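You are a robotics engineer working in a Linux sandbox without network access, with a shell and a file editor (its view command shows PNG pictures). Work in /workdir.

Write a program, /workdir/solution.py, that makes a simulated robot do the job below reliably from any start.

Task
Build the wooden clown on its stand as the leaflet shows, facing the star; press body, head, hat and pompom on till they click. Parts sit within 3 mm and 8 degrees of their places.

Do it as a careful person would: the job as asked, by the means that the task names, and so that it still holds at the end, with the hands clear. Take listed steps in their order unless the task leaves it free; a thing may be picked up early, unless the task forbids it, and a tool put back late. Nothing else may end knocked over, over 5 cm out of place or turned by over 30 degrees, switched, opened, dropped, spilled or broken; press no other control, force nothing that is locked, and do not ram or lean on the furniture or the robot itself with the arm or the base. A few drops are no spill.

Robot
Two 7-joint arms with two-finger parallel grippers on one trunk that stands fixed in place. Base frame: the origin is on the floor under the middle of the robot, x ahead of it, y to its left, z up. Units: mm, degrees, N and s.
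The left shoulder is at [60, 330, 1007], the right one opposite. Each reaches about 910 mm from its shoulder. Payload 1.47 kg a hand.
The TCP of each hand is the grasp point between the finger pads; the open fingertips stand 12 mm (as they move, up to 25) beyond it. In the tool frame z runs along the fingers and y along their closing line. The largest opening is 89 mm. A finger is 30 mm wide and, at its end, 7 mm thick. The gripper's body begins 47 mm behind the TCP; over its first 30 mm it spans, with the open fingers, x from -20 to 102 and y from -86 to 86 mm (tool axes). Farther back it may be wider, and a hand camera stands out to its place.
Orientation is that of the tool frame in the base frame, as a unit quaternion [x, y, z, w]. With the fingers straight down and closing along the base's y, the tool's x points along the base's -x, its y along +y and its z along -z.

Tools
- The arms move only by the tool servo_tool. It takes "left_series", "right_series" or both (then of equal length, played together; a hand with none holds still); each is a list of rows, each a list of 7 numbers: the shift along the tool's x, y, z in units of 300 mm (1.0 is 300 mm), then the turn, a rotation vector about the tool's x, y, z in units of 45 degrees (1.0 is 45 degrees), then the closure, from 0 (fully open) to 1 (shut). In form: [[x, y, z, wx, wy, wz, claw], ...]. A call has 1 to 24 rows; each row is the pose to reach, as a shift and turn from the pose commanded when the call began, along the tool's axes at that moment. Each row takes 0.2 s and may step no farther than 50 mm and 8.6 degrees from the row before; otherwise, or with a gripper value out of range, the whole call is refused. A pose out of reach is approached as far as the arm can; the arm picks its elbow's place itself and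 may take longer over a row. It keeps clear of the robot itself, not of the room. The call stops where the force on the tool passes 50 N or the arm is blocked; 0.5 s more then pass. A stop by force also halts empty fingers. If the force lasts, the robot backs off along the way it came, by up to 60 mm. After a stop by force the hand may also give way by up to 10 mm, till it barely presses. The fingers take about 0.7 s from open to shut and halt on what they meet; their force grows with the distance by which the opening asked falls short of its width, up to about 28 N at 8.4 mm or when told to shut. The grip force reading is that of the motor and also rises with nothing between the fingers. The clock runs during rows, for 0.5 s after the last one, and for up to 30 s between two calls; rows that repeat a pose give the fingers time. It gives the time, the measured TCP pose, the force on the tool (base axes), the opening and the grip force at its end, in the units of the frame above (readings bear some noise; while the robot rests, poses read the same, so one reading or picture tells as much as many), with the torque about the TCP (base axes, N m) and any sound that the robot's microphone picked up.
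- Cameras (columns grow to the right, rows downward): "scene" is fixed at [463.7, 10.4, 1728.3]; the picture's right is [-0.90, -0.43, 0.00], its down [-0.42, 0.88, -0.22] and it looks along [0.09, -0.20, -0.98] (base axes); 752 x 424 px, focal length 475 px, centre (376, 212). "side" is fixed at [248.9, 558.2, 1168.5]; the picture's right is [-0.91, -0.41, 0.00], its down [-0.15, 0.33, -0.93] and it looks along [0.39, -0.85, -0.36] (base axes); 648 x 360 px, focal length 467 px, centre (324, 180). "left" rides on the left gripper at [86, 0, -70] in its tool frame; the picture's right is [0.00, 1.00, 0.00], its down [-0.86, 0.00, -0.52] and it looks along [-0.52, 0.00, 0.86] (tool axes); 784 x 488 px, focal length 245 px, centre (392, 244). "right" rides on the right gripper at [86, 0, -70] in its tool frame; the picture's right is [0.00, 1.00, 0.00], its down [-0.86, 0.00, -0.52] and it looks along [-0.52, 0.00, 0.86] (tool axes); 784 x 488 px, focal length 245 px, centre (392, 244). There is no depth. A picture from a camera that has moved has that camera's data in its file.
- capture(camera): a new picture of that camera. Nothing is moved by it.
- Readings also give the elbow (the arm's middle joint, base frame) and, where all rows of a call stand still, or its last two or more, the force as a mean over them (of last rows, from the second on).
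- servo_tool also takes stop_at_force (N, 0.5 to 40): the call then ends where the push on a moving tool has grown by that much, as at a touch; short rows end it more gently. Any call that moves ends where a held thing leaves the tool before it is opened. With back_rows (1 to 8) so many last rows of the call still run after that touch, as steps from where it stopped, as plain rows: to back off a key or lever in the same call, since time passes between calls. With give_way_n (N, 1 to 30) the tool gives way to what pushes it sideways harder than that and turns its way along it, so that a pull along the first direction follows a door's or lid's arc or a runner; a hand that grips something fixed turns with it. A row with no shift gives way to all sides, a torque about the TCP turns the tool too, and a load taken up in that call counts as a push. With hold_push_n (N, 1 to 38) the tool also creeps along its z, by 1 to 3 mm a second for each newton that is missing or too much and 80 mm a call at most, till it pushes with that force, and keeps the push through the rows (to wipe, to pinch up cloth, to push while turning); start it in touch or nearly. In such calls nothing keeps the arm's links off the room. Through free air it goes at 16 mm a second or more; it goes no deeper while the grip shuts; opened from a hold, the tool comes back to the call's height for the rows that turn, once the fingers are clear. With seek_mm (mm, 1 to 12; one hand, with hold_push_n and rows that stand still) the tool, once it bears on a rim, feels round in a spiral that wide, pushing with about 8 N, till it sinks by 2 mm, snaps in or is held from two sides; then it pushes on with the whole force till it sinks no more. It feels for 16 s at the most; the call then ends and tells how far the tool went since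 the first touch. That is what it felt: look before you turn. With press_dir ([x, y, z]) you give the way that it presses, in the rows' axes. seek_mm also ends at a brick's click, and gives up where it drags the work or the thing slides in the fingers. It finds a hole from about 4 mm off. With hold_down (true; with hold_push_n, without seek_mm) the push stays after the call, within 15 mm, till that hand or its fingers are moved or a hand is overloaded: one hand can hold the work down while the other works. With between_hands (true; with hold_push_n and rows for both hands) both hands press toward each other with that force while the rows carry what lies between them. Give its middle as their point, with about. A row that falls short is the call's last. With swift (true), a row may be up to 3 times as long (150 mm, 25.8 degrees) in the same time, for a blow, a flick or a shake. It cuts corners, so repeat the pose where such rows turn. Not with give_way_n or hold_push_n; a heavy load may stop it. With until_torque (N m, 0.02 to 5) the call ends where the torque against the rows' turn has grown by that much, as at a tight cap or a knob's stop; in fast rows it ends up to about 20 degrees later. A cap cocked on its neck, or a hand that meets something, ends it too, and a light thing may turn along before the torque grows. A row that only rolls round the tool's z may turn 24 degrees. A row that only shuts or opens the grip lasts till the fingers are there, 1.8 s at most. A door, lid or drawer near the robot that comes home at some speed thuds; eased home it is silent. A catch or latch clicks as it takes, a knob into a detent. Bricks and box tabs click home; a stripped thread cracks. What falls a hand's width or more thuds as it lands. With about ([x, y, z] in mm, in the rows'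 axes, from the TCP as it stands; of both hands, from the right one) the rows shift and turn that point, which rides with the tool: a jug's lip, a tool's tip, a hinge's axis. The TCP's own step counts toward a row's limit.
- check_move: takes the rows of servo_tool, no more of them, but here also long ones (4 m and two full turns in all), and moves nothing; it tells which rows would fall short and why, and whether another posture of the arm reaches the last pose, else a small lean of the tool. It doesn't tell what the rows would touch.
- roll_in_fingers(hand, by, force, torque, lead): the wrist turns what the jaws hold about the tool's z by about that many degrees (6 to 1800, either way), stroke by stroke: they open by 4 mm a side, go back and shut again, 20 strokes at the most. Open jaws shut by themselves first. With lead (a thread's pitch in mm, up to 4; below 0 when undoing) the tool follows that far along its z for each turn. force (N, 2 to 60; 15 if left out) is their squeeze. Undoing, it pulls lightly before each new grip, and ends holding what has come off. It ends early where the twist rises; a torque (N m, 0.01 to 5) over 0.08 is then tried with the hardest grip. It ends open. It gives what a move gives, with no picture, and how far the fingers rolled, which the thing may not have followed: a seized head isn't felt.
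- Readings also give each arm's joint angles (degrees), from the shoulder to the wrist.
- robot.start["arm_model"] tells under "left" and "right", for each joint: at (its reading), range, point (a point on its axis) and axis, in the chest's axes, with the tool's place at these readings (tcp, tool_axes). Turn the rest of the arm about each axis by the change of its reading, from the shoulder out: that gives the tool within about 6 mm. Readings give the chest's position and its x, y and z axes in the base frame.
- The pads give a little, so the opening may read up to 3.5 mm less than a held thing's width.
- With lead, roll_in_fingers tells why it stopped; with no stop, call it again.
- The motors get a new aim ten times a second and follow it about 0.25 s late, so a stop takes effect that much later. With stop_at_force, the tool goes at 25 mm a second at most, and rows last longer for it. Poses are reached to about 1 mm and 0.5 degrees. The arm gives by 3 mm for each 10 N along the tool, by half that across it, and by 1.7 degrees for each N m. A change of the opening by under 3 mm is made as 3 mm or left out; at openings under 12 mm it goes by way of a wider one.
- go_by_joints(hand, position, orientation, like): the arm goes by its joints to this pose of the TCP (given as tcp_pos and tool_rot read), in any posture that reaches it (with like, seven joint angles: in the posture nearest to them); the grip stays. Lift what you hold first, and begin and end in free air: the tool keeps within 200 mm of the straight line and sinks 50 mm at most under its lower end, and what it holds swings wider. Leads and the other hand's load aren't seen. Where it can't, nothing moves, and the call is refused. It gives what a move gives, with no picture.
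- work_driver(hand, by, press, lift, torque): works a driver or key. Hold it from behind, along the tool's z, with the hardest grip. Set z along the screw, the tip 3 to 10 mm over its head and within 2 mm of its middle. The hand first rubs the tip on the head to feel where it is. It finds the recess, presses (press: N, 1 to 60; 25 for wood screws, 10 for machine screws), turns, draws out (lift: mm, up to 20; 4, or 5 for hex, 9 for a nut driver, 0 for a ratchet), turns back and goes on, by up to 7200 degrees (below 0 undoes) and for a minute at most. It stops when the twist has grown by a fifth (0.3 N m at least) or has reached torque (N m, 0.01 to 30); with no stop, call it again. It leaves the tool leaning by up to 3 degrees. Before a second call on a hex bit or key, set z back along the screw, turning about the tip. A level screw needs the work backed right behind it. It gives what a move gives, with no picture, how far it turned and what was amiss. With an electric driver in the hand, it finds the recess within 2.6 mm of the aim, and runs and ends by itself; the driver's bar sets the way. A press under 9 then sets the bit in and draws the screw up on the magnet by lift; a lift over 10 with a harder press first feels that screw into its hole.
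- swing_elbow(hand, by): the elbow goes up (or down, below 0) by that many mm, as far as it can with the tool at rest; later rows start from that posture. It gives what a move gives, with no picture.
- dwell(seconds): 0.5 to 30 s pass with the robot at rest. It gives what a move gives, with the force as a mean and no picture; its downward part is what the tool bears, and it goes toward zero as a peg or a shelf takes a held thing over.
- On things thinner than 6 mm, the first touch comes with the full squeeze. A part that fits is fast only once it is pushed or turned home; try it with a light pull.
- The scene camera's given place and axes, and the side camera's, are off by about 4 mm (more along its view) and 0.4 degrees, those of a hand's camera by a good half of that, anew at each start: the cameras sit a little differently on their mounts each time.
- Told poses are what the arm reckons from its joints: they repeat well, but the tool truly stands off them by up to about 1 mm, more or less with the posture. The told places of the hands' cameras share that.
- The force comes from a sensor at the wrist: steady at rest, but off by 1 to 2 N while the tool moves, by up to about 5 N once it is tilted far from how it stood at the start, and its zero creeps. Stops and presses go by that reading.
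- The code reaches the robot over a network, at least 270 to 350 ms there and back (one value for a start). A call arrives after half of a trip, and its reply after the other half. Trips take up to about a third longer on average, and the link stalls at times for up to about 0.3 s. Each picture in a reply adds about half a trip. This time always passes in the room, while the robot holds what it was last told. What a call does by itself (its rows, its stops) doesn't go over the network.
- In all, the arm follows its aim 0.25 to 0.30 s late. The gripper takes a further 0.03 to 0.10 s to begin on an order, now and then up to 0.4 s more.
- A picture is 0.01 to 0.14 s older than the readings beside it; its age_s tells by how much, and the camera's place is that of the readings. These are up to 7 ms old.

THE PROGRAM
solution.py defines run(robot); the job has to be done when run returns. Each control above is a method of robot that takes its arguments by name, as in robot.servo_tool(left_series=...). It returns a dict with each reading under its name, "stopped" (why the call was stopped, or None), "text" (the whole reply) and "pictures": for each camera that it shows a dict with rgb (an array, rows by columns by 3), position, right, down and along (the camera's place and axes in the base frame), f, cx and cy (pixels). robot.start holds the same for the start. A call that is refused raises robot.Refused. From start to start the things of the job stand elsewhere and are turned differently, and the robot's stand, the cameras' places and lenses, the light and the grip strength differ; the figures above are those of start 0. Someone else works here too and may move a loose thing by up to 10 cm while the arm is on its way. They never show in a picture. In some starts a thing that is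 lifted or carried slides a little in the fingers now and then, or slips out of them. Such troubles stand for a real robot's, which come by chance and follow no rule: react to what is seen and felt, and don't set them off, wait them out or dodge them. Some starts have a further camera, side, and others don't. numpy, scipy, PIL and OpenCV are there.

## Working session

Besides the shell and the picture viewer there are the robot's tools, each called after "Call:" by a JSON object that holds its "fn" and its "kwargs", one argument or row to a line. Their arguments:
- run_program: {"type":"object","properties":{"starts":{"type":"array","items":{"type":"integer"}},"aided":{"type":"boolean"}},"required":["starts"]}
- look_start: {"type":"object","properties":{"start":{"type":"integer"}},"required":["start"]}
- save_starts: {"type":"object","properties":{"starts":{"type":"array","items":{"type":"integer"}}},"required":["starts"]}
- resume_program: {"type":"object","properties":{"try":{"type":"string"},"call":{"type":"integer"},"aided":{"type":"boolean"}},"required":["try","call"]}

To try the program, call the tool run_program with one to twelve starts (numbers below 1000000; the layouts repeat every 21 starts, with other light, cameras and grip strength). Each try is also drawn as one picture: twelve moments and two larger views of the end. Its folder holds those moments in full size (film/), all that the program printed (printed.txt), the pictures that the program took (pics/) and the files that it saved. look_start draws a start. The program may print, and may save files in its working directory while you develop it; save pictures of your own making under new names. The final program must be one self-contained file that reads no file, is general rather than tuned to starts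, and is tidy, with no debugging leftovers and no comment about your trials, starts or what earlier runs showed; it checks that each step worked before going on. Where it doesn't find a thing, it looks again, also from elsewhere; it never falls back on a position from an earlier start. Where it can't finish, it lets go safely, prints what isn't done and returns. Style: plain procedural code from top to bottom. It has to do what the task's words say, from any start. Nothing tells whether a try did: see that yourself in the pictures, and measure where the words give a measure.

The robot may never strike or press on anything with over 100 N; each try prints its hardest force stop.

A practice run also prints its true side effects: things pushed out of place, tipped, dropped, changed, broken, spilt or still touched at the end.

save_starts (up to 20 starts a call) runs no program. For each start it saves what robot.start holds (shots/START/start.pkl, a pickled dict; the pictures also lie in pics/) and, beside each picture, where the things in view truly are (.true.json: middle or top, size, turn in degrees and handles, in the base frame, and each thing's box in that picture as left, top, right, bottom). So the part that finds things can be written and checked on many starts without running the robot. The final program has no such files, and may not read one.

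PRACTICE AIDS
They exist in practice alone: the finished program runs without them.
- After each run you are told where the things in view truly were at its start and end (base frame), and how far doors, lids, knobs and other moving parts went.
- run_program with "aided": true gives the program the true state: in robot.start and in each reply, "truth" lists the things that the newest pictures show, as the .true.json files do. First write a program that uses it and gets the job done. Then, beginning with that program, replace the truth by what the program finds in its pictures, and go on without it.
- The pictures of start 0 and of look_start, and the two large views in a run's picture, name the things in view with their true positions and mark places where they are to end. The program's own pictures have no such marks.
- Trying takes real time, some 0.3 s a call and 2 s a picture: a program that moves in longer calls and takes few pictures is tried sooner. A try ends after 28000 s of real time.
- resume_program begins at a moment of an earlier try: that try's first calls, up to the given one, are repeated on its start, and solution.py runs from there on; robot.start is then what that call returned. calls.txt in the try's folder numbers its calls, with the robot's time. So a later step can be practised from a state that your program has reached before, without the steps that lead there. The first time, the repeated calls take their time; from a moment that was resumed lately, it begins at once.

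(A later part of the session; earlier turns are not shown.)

View /workdir/runs/042_start184/film.png

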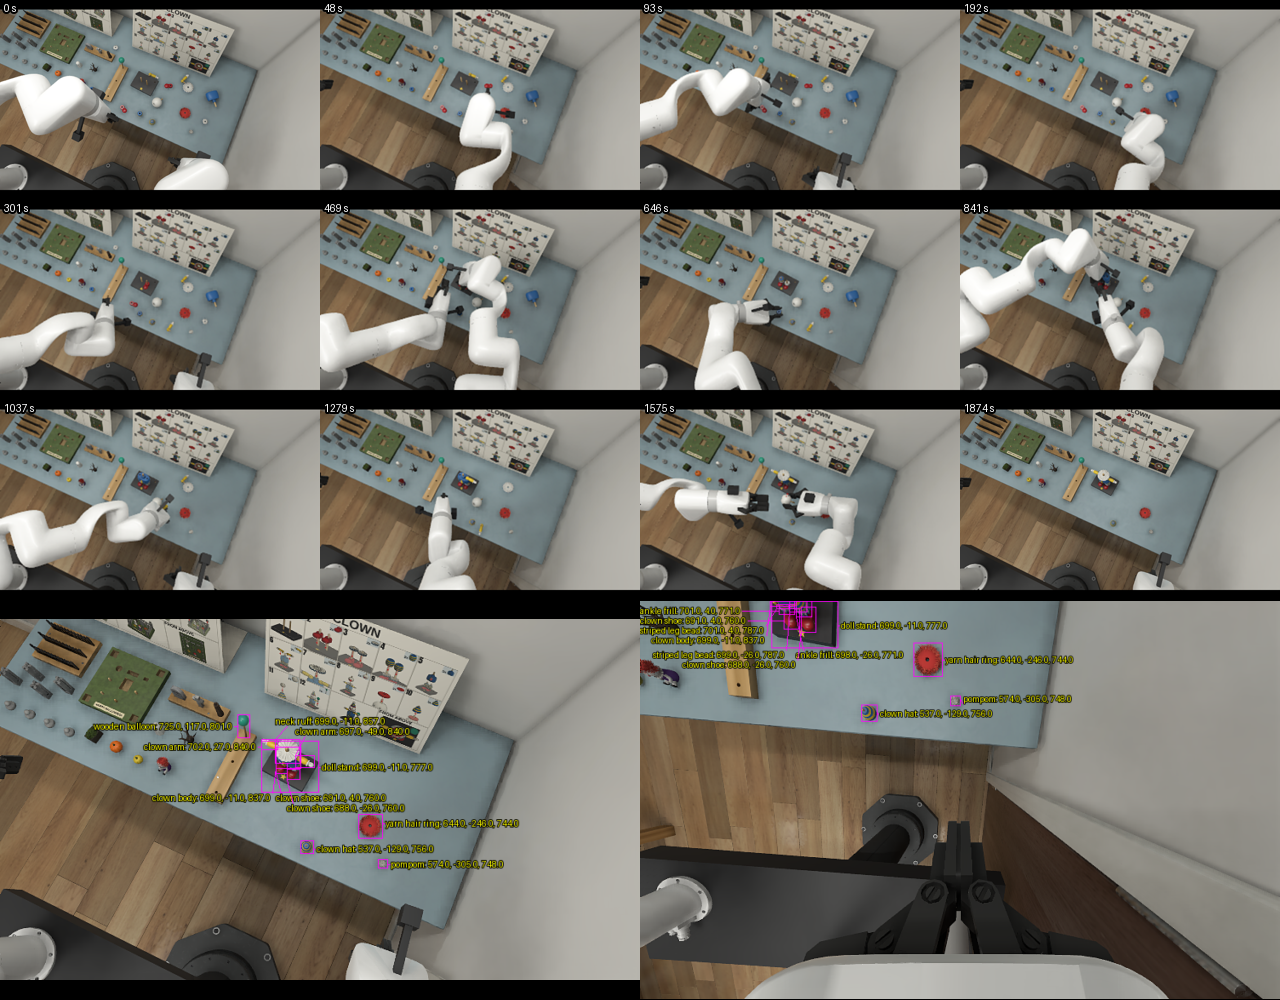

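```bash
cd /workdir && awk '$2>1535 && $2<1600' runs/042_start184/calls.txt | tr '\n' ';'; echo; ls runs/042_start184/pics/*.png | xargs -n1 basename | sort -n | tr '\n' ' ' | cut -c1-3000; echo;  ls runs/042_start182/pics/*.png | xargs -n1 basename | sort -n | tr '\n' ' '; sed -n 296,420p src/g_hands.py
```

```text
878 1537.3 s servo_tool;879 1537.6 s capture;880 1543.8 s go_by_joints;881 1545.7 s go_by_joints;882 1547.2 s go_by_joints;883 1549.0 s go_by_joints;884 1550.7 s go_by_joints;885 1552.0 s dwell;886 1554.4 s go_by_joints;887 1556.5 s go_by_joints;888 1558.0 s servo_tool;889 1559.7 s servo_tool;890 1560.0 s capture;891 1560.5 s capture;892 1562.2 s servo_tool;893 1564.5 s servo_tool;894 1566.4 s servo_tool;895 1568.1 s servo_tool;896 1570.1 s servo_tool;897 1570.5 s capture;898 1571.0 s capture;899 1572.6 s servo_tool;900 1574.8 s go_by_joints;901 1576.7 s go_by_joints;902 1578.2 s go_by_joints;903 1579.8 s go_by_joints;904 1581.8 s go_by_joints;905 1583.2 s dwell;906 1585.6 s go_by_joints;907 1588.4 s dwell;908 1591.2 s go_by_joints;909 1594.6 s go_by_joints;910 1595.9 s dwell;911 1596.3 s capture;912 1599.2 s go_by_joints;
000_left.png 000_right.png 000_scene.png 000_side.png 009_right.png 014_right.png 020_right.png 026_right.png 031_right.png 037_right.png 046_left.png 051_left.png 058_left.png 066_left.png 072_left.png 078_left.png 088_right.png 095_right.png 101_right.png 106_right.png 112_right.png 117_right.png 122_right.png 129_right.png 135_right.png 139_right.png 144_left.png 148_left.png 149_right.png 153_left.png 154_right.png 160_right.png 161_left.png 164_right.png 165_left.png 174_left.png 184_left.png 188_left.png 193_left.png 197_left.png 202_left.png 205_left.png 212_right.png 216_right.png 220_right.png 228_left.png 234_left.png 241_left.png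 246_right.png 250_right.png 251_left.png 254_right.png 255_left.png 260_right.png 262_left.png 265_left.png 266_right.png 276_right.png 282_right.png 287_right.png 291_left.png 297_left.png 298_right.png 301_left.png 302_right.png 307_right.png 308_left.png 312_right.png 313_left.png 321_left.png 327_left.png 333_left.png 338_right.png 343_right.png 344_left.png 348_right.png 349_left.png 354_right.png 355_left.png 358_left.png 359_right.png 369_right.png 376_right.png 382_right.png 389_left.png 395_left.png 396_right.png 399_left.png 400_right.png 405_right.png 406_left.png 410_right.png 411_left.png 422_right.png 429_right.png 435_right.png 438_left.png 443_left.png 444_right.png 447_left.png 448_right.png 453_right.png 454_left.png 457_right.png 458_left.png 465_right.png 469_right.png 476_right.png 480_right.png 485_right.png 489_right.png 496_right.png 502_right.png 513_right.png 514_left.png 521_right.png 522_left.png 532_left.png 536_right.png 543_right.png 544_left.png 547_right.png 548_left.png 554_right.png 555_left.png 565_left.png 566_right.png 575_right.png 580_right.png 584_right.png 589_right.png 595_right.png 604_right.png 605_left.png 611_right.png 612_left.png 623_right.png 624_left.png 632_left.png 636_right.png 642_right.png 643_left.png 659_right.png 663_right.png 666_right.png 669_right.png 675_right.png 679_right.png 683_right.png 689_right.png 700_right.png 701_left.png 707_right.png 708_left.png 722_right.png 723_left.png 730_right.png 731_left.png 740_right.png 744_left.png 752_left.png 753_right.png 761_right.png 765_left.png 769_left.png 770_right.png 773_left.png 774_right.png 779_right.png 780_left.png 783_right.png 784_left.png 794_right.png 799_right.png 802_right.png 809_left.png 814_left.png 822_right.png 823_left.png 831_right.png 832_left.png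 838_right.png 843_left.png 847_left.png 848_right.png 851_left.png 852_right.png 857_right.png 858_left.png 861_right.png 862_left.png 874_right.png 879_right.png 885_right.png 888_left.png 895_left.png 896_right.png 899_left.png 900_right.png 905_right.png 906_left.png 909_right.png 910_left.png 917_right.png 923_right.png 928_right.png 935_left.png 941_left.png 952_right.png 953_left.png 959_right.png 960_left.png 974_right.png 978_right.png 982_right.png 985_right.png 988_right.png 991_right.png 994_right.png 998_right.png 1001_right

000_left.png 000_right.png 000_scene.png 000_side.png 012_right.png 018_right.png 024_right.png 030_right.png 035_right.png 042_right.png 050_left.png 057_left.png 063_left.png 069_left.png 077_left.png 083_left.png 093_left.png 099_left.png 104_left.png 110_left.png 119_right.png 125_right.png 131_right.png 134_left.png 141_left.png 142_right.png 146_left.png 147_right.png 153_right.png 154_left.png 158_right.png 159_left.png 169_right.png 175_right.png 180_right.png 186_left.png 194_left.png 195_right.png 198_left.png 199_right.png 206_right.png 207_left.png 210_right.png 211_left.png 222_left.png 236_left.png 240_left.png 244_left.png 249_left.png 253_left.png 256_left.png 261_left.png 267_left.png 273_left.png 278_left.png 282_right.png 289_right.png 290_left.png 293_right.png 294_left.png 298_right.png 299_left.png 302_left.png 303_right.png 312_right.png 317_right.png 323_right.png 327_left.png 333_left.png 334_right.png 336_left.png 337_right.png 343_right.png 344_left.png 347_right.png 348_left.png 360_right.png 371_left.png 376_left.png 379_left.png 383_left.png 387_left.png 392_left.png 398_left.png 404_right.png 407_right.png 411_right.png 414_right.png 417_right.png 420_right.png 426_left.png 429_left.png 434_left.png 438_left.png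 442_left.png 445_left.png 450_left.png 454_left.png 457_left.png 462_right.png 465_right.png 468_right.png 471_right.png 474_right.png 478_right.png 484_left.png 487_left.png 490_left.png 494_left.png 497_left.png 500_left.png 506_left.png 509_left.png 512_left.png 517_right.png 520_right.png 524_right.png 527_right.png 530_right.png 533_right.png 539_left.png 542_left.png 545_left.png 549_left.png 553_left.png 557_left.png     move_stand(formers[1], things)
    if holder_of(part):
        ARMS[hand]['grip'] = invert(ARMS[hand]['pose']) @ part['pose']
    return place_of(part['kind'], seat)


def joined(name, things, middle):
    """Some things as one, the way the leaflet has them, with the stand's frame as its own."""
    pieces, probes = [], []
    for thing in things:
        model, seat = MODELS[thing['kind']], thing.get('seat', frame())
        pieces += [solid(piece['colours'], apply(seat, piece['corners']), piece['weight'], piece['rough'])
                   for piece in model['pieces']]
        probes.append((apply(seat, model['probes']), model['normals'] @ seat[:3, :3].T, model['colours'],
                       model['weights'] * np.sqrt(len(model['points']))))
    points, normals, colours, weights = map(np.concatenate, zip(*probes))
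    bare = distance_to(pieces, points + 1.5 * normals) > 0
    MODELS[name] = dict(MODELS['stand'], pieces=pieces, middle=middle, probes=points[bare], normals=normals[bare],
                        colours=colours[bare], weights=weights[bare] / weights[bare].sum())
    return dict(kind=name, pose=the('stand')['pose'])


def measure_lean(pictures):
    """Fits the head with all that it carries, as it leans on the neck; tells how far the pompom stands off for that."""
    base, top = joined('base', map(the, ('stand', 'body')), 0 * UP), joined('top', map(the, TOP), 128 * UP)
    around = [thing for thing in known_things() if thing['kind'] not in ('stand', 'body', *TOP)]
    fit(pictures, [base, top], [STAND_LEEWAY, TOP_LEEWAY], around, (10, 6, 4, 3, 2, 2), pictures[0]['hand'])
    log('  lean', apply(invert(base['pose']) @ top['pose'], 204 * UP[None])[0], 'supports %.2f/%d %.2f/%d' % (base['support'], base['shown'], top['support'], top['shown']), 'TRUE', true_seat(the('pompom')))  # DEV
    if min(base['support'], top['support']) < 0.4:
        return 0.0
    former, the('stand')['pose'] = the('stand')['pose'], base['pose']
    move_stand(former)
    for kind in TOP:
        the(kind)['pose'] = top['pose'] @ the(kind)['seat']
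    return length(apply(invert(base['pose']) @ top['pose'], 204 * UP[None])[0, :2])


def hanging_pose(kind, place, pictures):
    """Of the poses in which a part may hang on its peg, the one that best agrees with the pictures."""
    count, entry = 500, STEPS[kind]['entry']
    steps = np.c_[RNG.uniform(0, entry, count), RNG.normal(0, 3, (count, 2)), RNG.uniform(-180, 180, count)]
    steps[::2, 0] = 0
    for scale in (1, 0.4, 0):
        poses = place @ frame(np.clip(steps[:, :1], 0, entry + 2) * UP, turn('XYZ', *steps[:, 1:].T))
        order = np.argsort(-likeness(pictures, kind, poses))
        steps = steps[order[np.arange(count) % 10]] + RNG.normal(0, scale, (count, 4)) * (3, 3, 3, 8)
    return poses[order[0]]


def tip_is_bare(place, pictures):
    """Whether the pictures from above show the tip of the hat at the place where the pompom should cover it."""
    points, shares = apply(place, np.mgrid[-1:2:2, -1:2:2, 1:6:2].reshape(3, -1).T), []
    for picture in pictures:
        index, seen = index_at(picture, points)
        seen &= picture['pose'][2, 3] > place[2, 3]
        shares += list(MODELS['colours'][index[seen]][:, MAIN_COLOURS['hat']].sum(1))
    return sum(shares) > 0.35 * len(shares)


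def judge_seat(part, pictures):
    """Notes as a placed part's fault what the pictures show to be wrong with it; more lenient after each correction."""
    kind, hand, around = part['kind'], pictures[0]['hand'], known_things(part)
    lean = measure_lean(pictures) if kind == 'pompom' and all('seat' in the(each) for each in TOP) else 0
    part['pose'] = place_of(kind, part['seat'])
    place = measure_seat(part, part['seat'], pictures, hand)
    if part['support'] < 0.75:
        rival = dict(kind=kind, pose=hanging_pose(kind, place, pictures))
        refine(pictures, rival, around, (4, 3, 2, 2), hand, (np.eye(3), (1, 1, 2), (4, 4, 8)))
        log('  hanging support %.2f against %.2f' % (rival['support'], part['support']), truth_error(rival))  # DEV
        if rival['support'] > max(part['support'] + 0.1, 0.5):
            part.update(pose=rival['pose'], support=rival['support'])
    if kind == 'head' and spin_to_marks(pictures, part, around):
        refine(pictures, part, around, (4, 3, 2, 2), hand, PLACED_LEEWAY)
    side, height, tilt, spin = misfit(kind, part['pose'], place)
    leniency = min(part.get('corrections', 0), 3)
    if (tip_is_bare(place, pictures) if kind == 'pompom' else is_missing(part)) or side > 4 or tilt > 25:
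        part['fault'] = 'is off its peg'
    elif abs(spin) > 3.5 + (0.5 if kind == 'arm' else 1.0) * leniency:
        part['fault'] = 'sits askew'
    elif kind == 'head' and part['marked'] < 0.25 and not leniency:
        part['fault'] = 'is not checked'
    elif kind in CLICKING and not part['clicked']:
        part['fault'] = 'has not clicked'
    elif height > (2.8 if kind in ('arm', 'balloon') else 2.1) + 0.3 * leniency:
        part['fault'] = 'sits askew'
    elif lean > 1.7 + 0.3 * leniency:
        part['fault'] = 'leans'
    else:
        part['fault'] = None
    log('SEAT', kind, 'side %.1f height %.1f tilt %.1f spin %.1f' % (side, height, tilt, spin), part['fault'], 'TRUE', true_seat(part))  # DEV
    return place


# ---------------------------------------------------------------- handling

def go_to(hand, pose, posture):
    joints, reached = inverse(hand, pose, posture, 14)
    if not reached[0]:
        raise Setback('the %s arm does not reach' % hand)
    travel(hand, joints[0])


def feel_to(hand, goal, force=6.0, stride=5.0):
    """Moves the tool straight to a pose, or till it touches, and leaves no push; tells how far it stays short."""
    arm = ARMS[hand]
    free = arm['force']
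    for _ in range(4):
        before = arm['pose'][:3, 3]
        stopped = glide(hand, [goal], stride, stop_at_force=force)['stopped']
        short = (goal - arm['pose'])[:3, 3]
        if not stopped or length(arm['pose'][:3, 3] - before) < 1.5:
            break
    if not stopped and length(short) > 1.2 and (free - arm['force']) @ unit(short) > 1.5:
        glide(hand, [shifted(arm['pose'], -0.8 * short)])
    return length(short)


def press(hand):
    """Pushes straight down, harder and harder, until a click is heard or the hand slides; then eases off."""
    arm, clicks = ARMS[hand], LINK['clicks']
    start, free, asked = arm['pose'][:3, 3], arm['force'], np.zeros(3)
    for _ in range(24):
        step = -2.2 * UP + 0.3 * (arm['force'] - free) * [1, 1, 0]
        if glide(hand, [shifted(arm['pose'], step)], rest=1)['stopped']:
            return
```

```bash
cd /workdir && sed -n 420,536p src/g_hands.py
```

```text
            return
        asked += step
        if LINK['clicks'] > clicks or start[2] - arm['pose'][2, 3] > 5.5 or (arm['force'] - free)[2] > 43:
            break
    log('pressed', 'F', arm['force'] - free, 'moved', arm['pose'][:3, 3] - start, 'asked', asked, 'CLICK' * (LINK['clicks'] > clicks))  # DEV
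    glide(hand, [shifted(arm['pose'], 0.92 * (arm['pose'][:3, 3] - start - asked))], 6)


def roomy_opening(tool, width, obstacles):
    """The widest useful opening that leaves the fingers as much room as a narrow one."""
    openings = [min(width + extra, FULL_OPENING) for extra in (PLAY, 14, 22)]
    gaps = [min(hand_gap(np.array([tool, backed(tool, 20)]), opening, obstacles, 5).min(),
                room_gap(apply(tool, hand_points(opening))).min() + 3) for opening in openings]
    return [opening for opening, gap in zip(openings, gaps) if gap >= min(gaps[0], 4)][-1]


def reach_for(part, move):
    """Brings the open hand before a part and looks; gives the tool's pose for the grip."""
    hand, former = move['hand'], move['place']
    tool, part['pose'] = former @ move['grip'], former
    park(OTHER[hand])
    go_to_open(hand, tool, move['posture'], roomy_opening(tool, move['width'], obstacles_besides(part)))
    check_presence(part, snapshot(hand))
    change = part['pose'] @ invert(former)
    pads = backed(tool, 5 - fingertip(move['width']))[:3, 3]
    swing = turn('Z', 0 if part['kind'] in ROUND else to_vector(change[:3, :3])[2])
    return frame(apply(change, pads[None])[0] * [1, 1, 0] + pads * UP, swing) @ shifted(tool, -pads)


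def go_to_open(hand, tool, posture, opening):
    """Brings a hand with some opening to where it comes in from; it travels with the narrower opening."""
    if opening < ARMS[hand]['opening']:
        get_clear(hand)
        set_opening(hand, opening)
    go_to(hand, backed(tool, BACK_OFF), posture)
    if opening > ARMS[hand]['opening'] + 1:
        set_opening(hand, opening)


def come_in(hand, tool):
    """Comes in along the fingers, and eases them off the table if that holds them up; tells whether they got there."""
    arm = ARMS[hand]
    glide(hand, [backed(tool, BACK_OFF - 12)])
    short = feel_to(hand, tool)
    if 0.8 < short < 4:
        glide(hand, [shifted(arm['pose'], UP) if (arm['pose'] - tool)[2, 3] > 1.2 else tool])
    return short < 4


def take_hold(hand, part, tool, width):
    arm = ARMS[hand]
    start = arm['pose']
    if come_in(hand, tool):
        set_opening(hand, 0)
        log('gripped', part['kind'], 'opening', arm['opening'], 'of', width)  # DEV
        if max(EMPTY, width - 14) < arm['opening'] < width + 5:
            across = arm['pose'][:3, 1]
            part['pose'] = shifted(part['pose'], across * (across @ (arm['pose'] - tool)[:3, 3]))
            grip = invert(arm['pose']) @ part['pose']
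            arm.update(load=part, grip=grip, settled=grip, width=width, since=part.get('setbacks', 0))
            return
        set_opening(hand, max(width, arm['opening']) + PLAY)
    glide(hand, [start])
    part.update(misses=part.get('misses', 0) + 1, looked=False, fallen=True)
    raise Setback('the %s hand got no hold of the %s' % (hand, part['kind']))


def let_go(hand):
    """Opens the fingers a little and backs off along them."""
    arm = ARMS[hand]
    arm['load'] = None
    set_opening(hand, max(arm['width'], arm['opening']) + PLAY)
    glide(hand, [backed(arm['pose'], BACK_OFF)], 10)


def put_away(hand, count=400):
    """Lays what a hand holds onto a free spot of the table, as low as it can lie while it is in the fingers."""
    arm = ARMS[hand]
    part = arm['load']
    if part is None:
        return
    park(OTHER[hand])
    feel_to(hand, shifted(arm['pose'], LIFT * UP), 8, 8)
    kind, spots = part['kind'], free_spots(part, 4) or [arm['pose'][:3, 3]]
    axes = aim(RNG.uniform(-90, 90, count), RNG.uniform(0, 55, count), RNG.uniform(0, 360, count))
    tools = set_on_table(kind, axes @ arm['grip'][:3, :3], np.resize(spots, (count, 3))) @ invert(arm['grip'])
    corners = np.concatenate([piece['corners'] for piece in hand_pieces(arm['width'])])
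    tools = shifted(tools, np.maximum(0, ROOM['top'] + 4 - apply(tools, corners)[..., 2].min(1))[:, None] * UP)
    costs, postures = rate(hand, tools, np.full(count, arm['width']), obstacles_besides(part), LIFT)
    costs += centre_of(dict(part, pose=tools @ arm['grip']))[:, 2] / 2
    goal = shifted(arm['pose'], (ROOM['top'] + 20 - arm['pose'][2, 3]) * UP)
    for i in np.argsort(costs)[:min(6, np.isfinite(costs).sum())]:
        try:
            go_to(hand, shifted(tools[i], LIFT * UP), postures[i])
        except NoWay:
            continue
        goal = shifted(tools[i], -2 * UP)
        break
    feel_to(hand, goal, 3)
    let_go(hand)
    part.update(lost=True, fallen=True, misses=0)


def empty_hands(but=None):
    for hand in HANDS:
        if ARMS[hand]['load'] is not but:
            put_away(hand)


def make_stroke(move, thing):
    """Pushes with the shut fingers, or drags under their tips, if a thing is still there; tells how far they went."""
    hand, path, former = move['hand'], move['path'], centre_of(thing)
    arm = ARMS[hand]
    park(OTHER[hand])
    go_to_open(hand, move['tool'], move['posture'], 0)
    check_presence(thing, snapshot(hand))
    tool = shifted(move['tool'], (centre_of(thing) - former) * [1, 1, 0])
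```

```bash
cd /workdir && cat > /tmp/s.py <<'E'
from PIL import Image, ImageDraw
import json
fs=['042_start182/pics/360_right','042_start182/pics/371_left','042_start184/pics/953_left','042_start184/pics/959_right','042_start184/pics/960_left','042_start184/pics/974_right']
W=Image.new('RGB',(784*2,488*3))
for i,f in enumerate(fs):
    im=Image.open('runs/'+f+'.png').convert('RGB'); ImageDraw.Draw(im).text((5,5),f,fill=(255,0,255))
    W.paste(im,((i%2)*784,(i//2)*488)); c=json.load(open('runs/'+f+'.json')); print(f,c['position'],c['along'])
W.save('/tmp/a.png')
E
./py /tmp/s.py; grep -n "^LIFT\|^HOVER\|^BACK_OFF\|^PLAY" src/*.py
```

```text
042_start182/pics/360_right [524.2, 189.9, 912.4] [0.1444, 0.1871, -0.9717]
042_start182/pics/371_left [523.5, 248.5, 911.3] [-0.2288, -0.483, -0.8452]
042_start184/pics/953_left [498.1, -23.7, 886.5] [0.7524, -0.6006, -0.2706]
042_start184/pics/959_right [606.6, -184.1, 799.8] [-0.0912, 0.9811, 0.1713]
042_start184/pics/960_left [482.9, 18.1, 895.9] [0.7535, -0.5999, -0.2691]
042_start184/pics/974_right [562.1, -52.5, 909.5] [0.1398, -0.5233, -0.8407]
src/f_plan.py:19:PLAY = 8.0             # by so much the fingers open wider than a part, at least
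src/f_plan.py:20:BACK_OFF = 45.0        # from so far back along the fingers a hand comes in
src/f_plan.py:21:HOVER = 14.0           # so high over its peg a part is lined up
src/f_plan.py:22:LIFT = 35.0            # so high a part is raised before it is carried off
```

View /tmp/a.png

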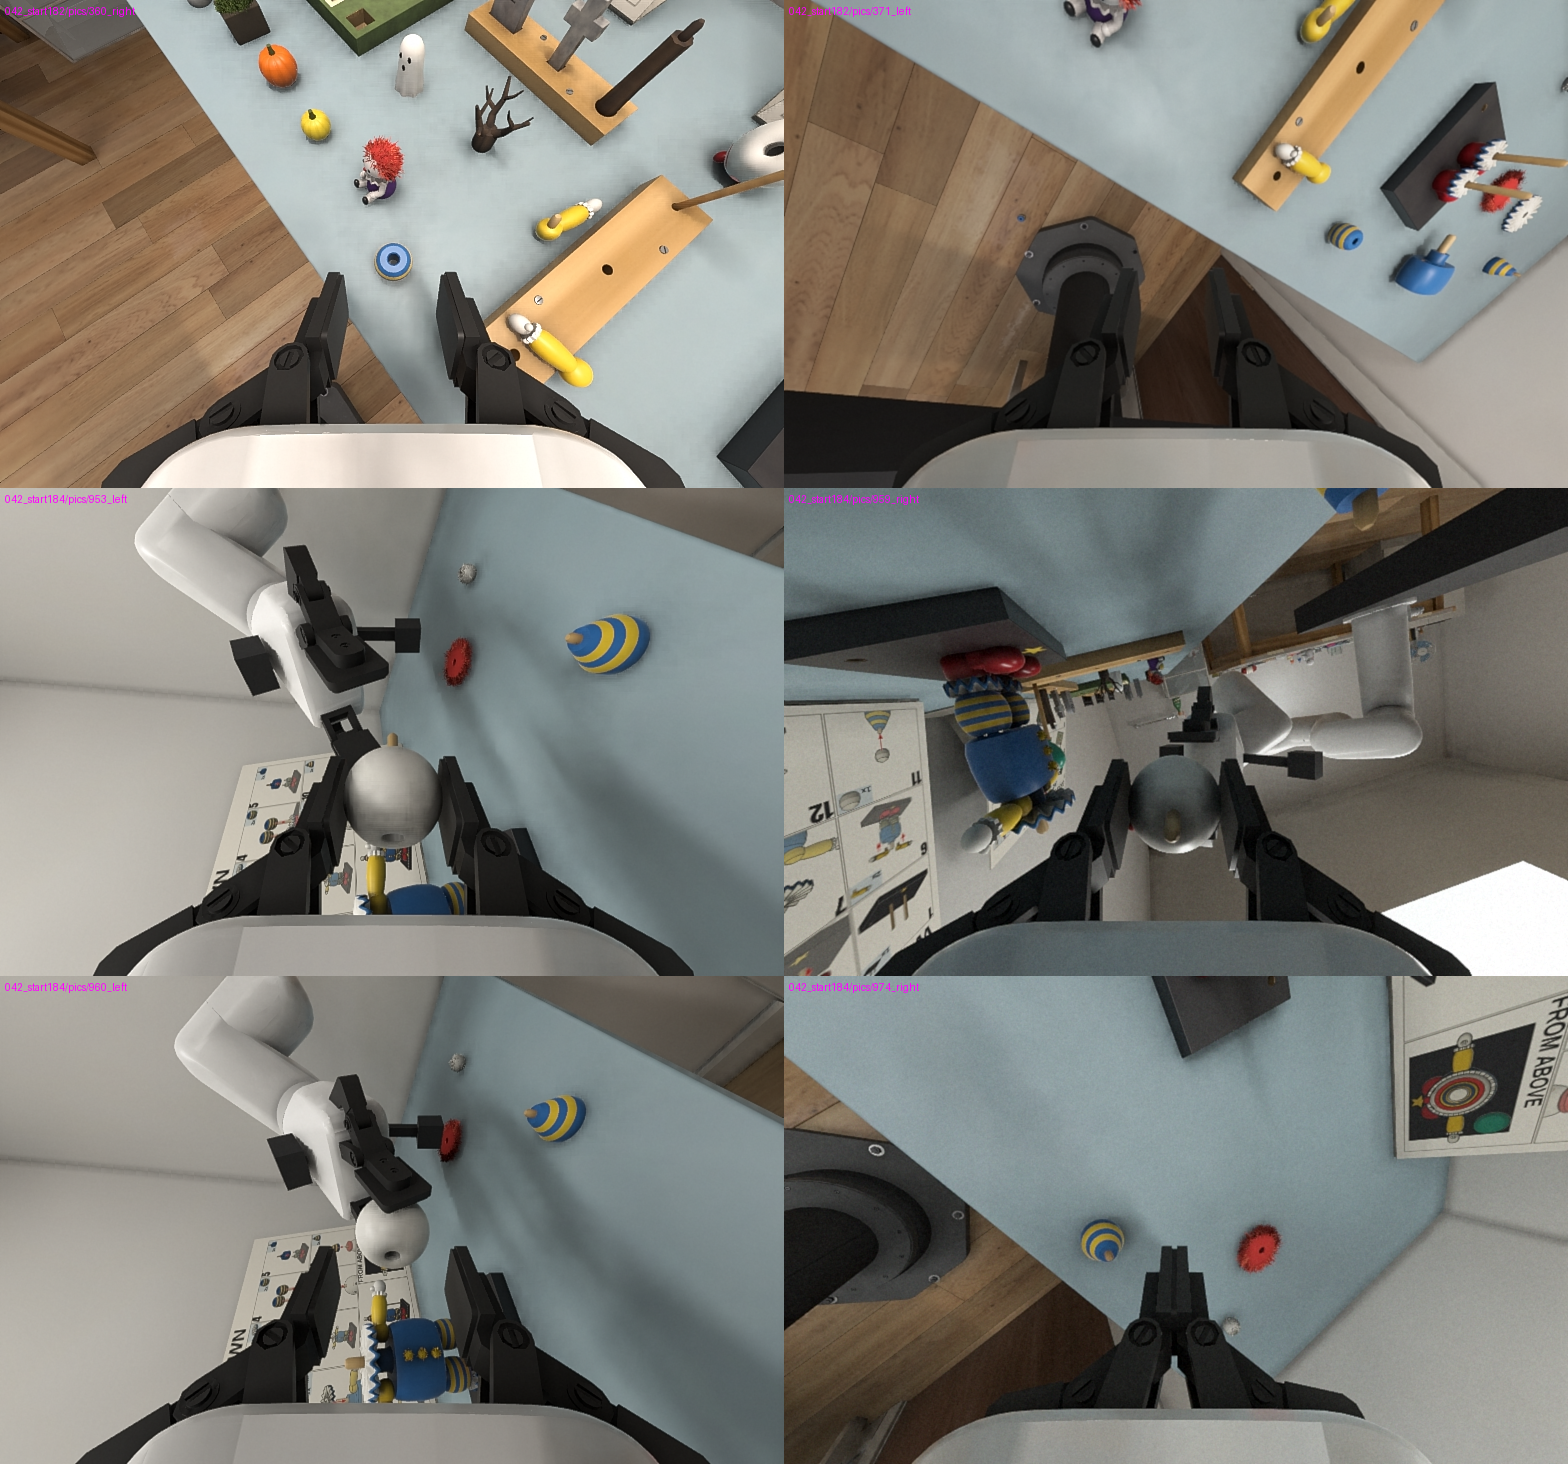

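```bash
cd /workdir && ls runs/*/log.txt | wc -l; for r in 169 170 173 177 179; do echo "== $r"; grep -n -B7 "SETBACK.*slipped" runs/041_start$r/log.txt | cut -c1-230; done
```

```text
13
== 169
500-[493|72]   rival score 1.27 support 0.60 against 1.25 0.61 
501-[493|72]   rival score 1.22 support 0.59 against 1.25 0.61 
502-[493|73]   rival score 1.25 support 0.58 against 1.25 0.61 
503-[493|73] hold bead 1 support 0.61 of 207 score 1.25 shift [ 0.2 -0.   0.6] turn [ 0.2 -0.5  0.2]    
504-[493|73] == bead mount right tilt 30 width 25.6
505-[493|73] route right by [0, np.int32(174), np.int32(107), np.int32(1)] of 218 tries 30 room 20
506-[496|73] hop right [635.4  -5.1 829.9] q [ 45.  38. -12.  94. -31.  38.  85.] dq [ 1. -0.  1.  1. -2. -2.  0.] stopped (right hand): the held thing left the tool; the commanded pose is now the measured one
507:[499|73] SETBACK the bead slipped out of the right hand
== 170
952-[994|164]   rival score 1.31 support 0.77 against 1.29 0.75 
953-[994|164] hold arm 2 support 0.75 of 266 score 1.29 shift [-0.2 -0.1  0.2] turn [ 0.4 -0.7 -0.4]    marked 0.60
954-[996|164] glide right [ 594.1 -187.1  829.5] err [-0.5  0.2 -0.2] F [-0.3 -0.7  0.1] w 35.3 
955-[999|164] glide right [ 578.8 -161.6  815.7] err [0.3 0.7 0.1] F [-0.4 -0.5 -0.2] w 35.3 
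956-[1000|164] glide right [ 579.7 -162.8  816.2] err [ 0.9 -1.2  0.5] F [ 1.6 -2.2  0.6] w 12.0 
957-[1000|164] gripped arm opening 12.0 of 13.6
958-[1002|164] glide left [ 560.6 -125.6  816.4] err [ 0.9 -0.9  0.5] F [-0.5 -0.7  0.3] w 61.7 stopped in row 2 (right hand): the held thing left the tool; the commanded pose is now the
959:[1004|164] SETBACK the arm slipped out of the right hand
== 173
217-[233|46]   rival score 1.56 support 0.92 against 1.55 0.93 
218-[233|46]   rival score 1.54 support 0.93 against 1.55 0.93 
219-[233|46] hold shoe 1 support 0.93 of 115 score 1.55 shift [-0.9  0.1  0.9] turn [ 1.1 -0.4 -0.6]    
220-[233|46] == shoe mount right tilt 37 width 40.0
221-[233|47] route right by [0, np.int32(122), np.int32(77), np.int32(1)] of 190 tries 15 room 20
222-[237|47] hop right [ 716.4 -110.2  832.6] q [ 13.  44.   3.  80.  18.  45. -57.] dq [-1.  0.  1.  0. -1. -0.  0.] None
223-[239|47] hop right [700.  -76.4 871.1] q [ 11.  47.   6.  68.  24.  63. -81.] dq [-1. -0.  2.  0. -2. -1.  1.] stopped (right hand): the held thing left the tool; the commanded pose is now the measured one
224:[242|47] SETBACK the shoe slipped out of the right hand
--
320-[338|71] route right by [0, np.int32(34), np.int32(1)] of 88 tries 2 room 20
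321-[341|71] hop right [ 534.8 -174.3 1059.4] q [ -0. -13.   8. 125.  42.  50. -10.] dq [ 0.  0. -0. -0. -0.  0.  0.] None
322-[343|71] hop right [ 400. -330. 1090.] q [-14. -44.   9. 139.  11.  65. -15.] dq [ 1. -0. -1.  0. -0. -0. -0.] None
323-[344|73] route left by [0, np.int32(2), np.int32(101), np.int32(92), np.int32(1)] of 180 tries 96 room 20
324-[348|73] hop left [582.  -41.9 851.9] q [  7.  35.  17. 110. 101.  49.  69.] dq [-0. -0. -0.  0.  0. -0. -0.] None
325-[350|73] hop left [601.7 -47.5 882.3] q [12. 37. 11. 95. 70. 55. 34.] dq [-2.  0.  2. -0. -1. -1.  0.] None
326-[354|73] hop left [642.9 -57.6 874.4] q [ 28.  45.   3.  70.  14.  57. -49.] dq [-0.  0.  1. -1. -3.  1.  6.] stopped (left hand): the held thing left the tool; the commanded pose is now the measured one
327:[356|73] SETBACK the shoe slipped out of the left hand
== 177
210-[230|46] picture p026 right shoe pick
211-[230|46]   rival score 1.60 support 0.95 against 1.60 0.95 
212-[230|46]   rival score 1.60 support 0.96 against 1.60 0.95 
213-[230|46] hold shoe 1 support 0.95 of 125 score 1.60 shift [0.3 0.2 0.2] turn [ 0.7  0.1 -0.4]    
214-[230|46] == shoe mount right tilt 0 width 40.9
215-[230|48] route right by [0, np.int32(93), np.int32(23), np.int32(1)] of 210 tries 31 room 20
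216-[234|48] hop right [ 646.2 -298.7  817.9] q [ 18.  33. -18.  98.  11.  51. -12.] dq [-2. -2.  2.  3. -1. -2. -9.] stopped (right hand): the held thing left the tool; the commanded pose is now the measured one
217:[237|48] SETBACK the shoe slipped out of the right hand
== 179
838-[868|162] hold arm 1 support 0.78 of 183 score 1.46 shift [-0.5 -0.6  1. ] turn [ 0.1  0.6 -0. ]    marked 0.70
839-[868|162] == arm pass left tilt 22 width 13.6
840-[868|164] meeting [ 625.  -184.3  863.2] cost 8.7 148
841-[868|165] meeting [612.6 -17.2 816.2] cost 7.2 188
842-[868|166] meeting [ 625.6 -134.9  817.9] cost 6.6 192
843-[868|166] route right by [0, np.int32(58), np.int32(1)] of 142 tries 4 room 20
844-[875|166] hop right [ 617.9 -207.2  815.3] q [ 20.  32. -17. 101.  36.  56.  30.] dq [  0.  -2.  -4.   5. -11.  -3.  -3.] stopped (right hand): the held thing left the tool; the commanded pose is now the measured one
845:[878|166] SETBACK the arm slipped out of the right hand
```

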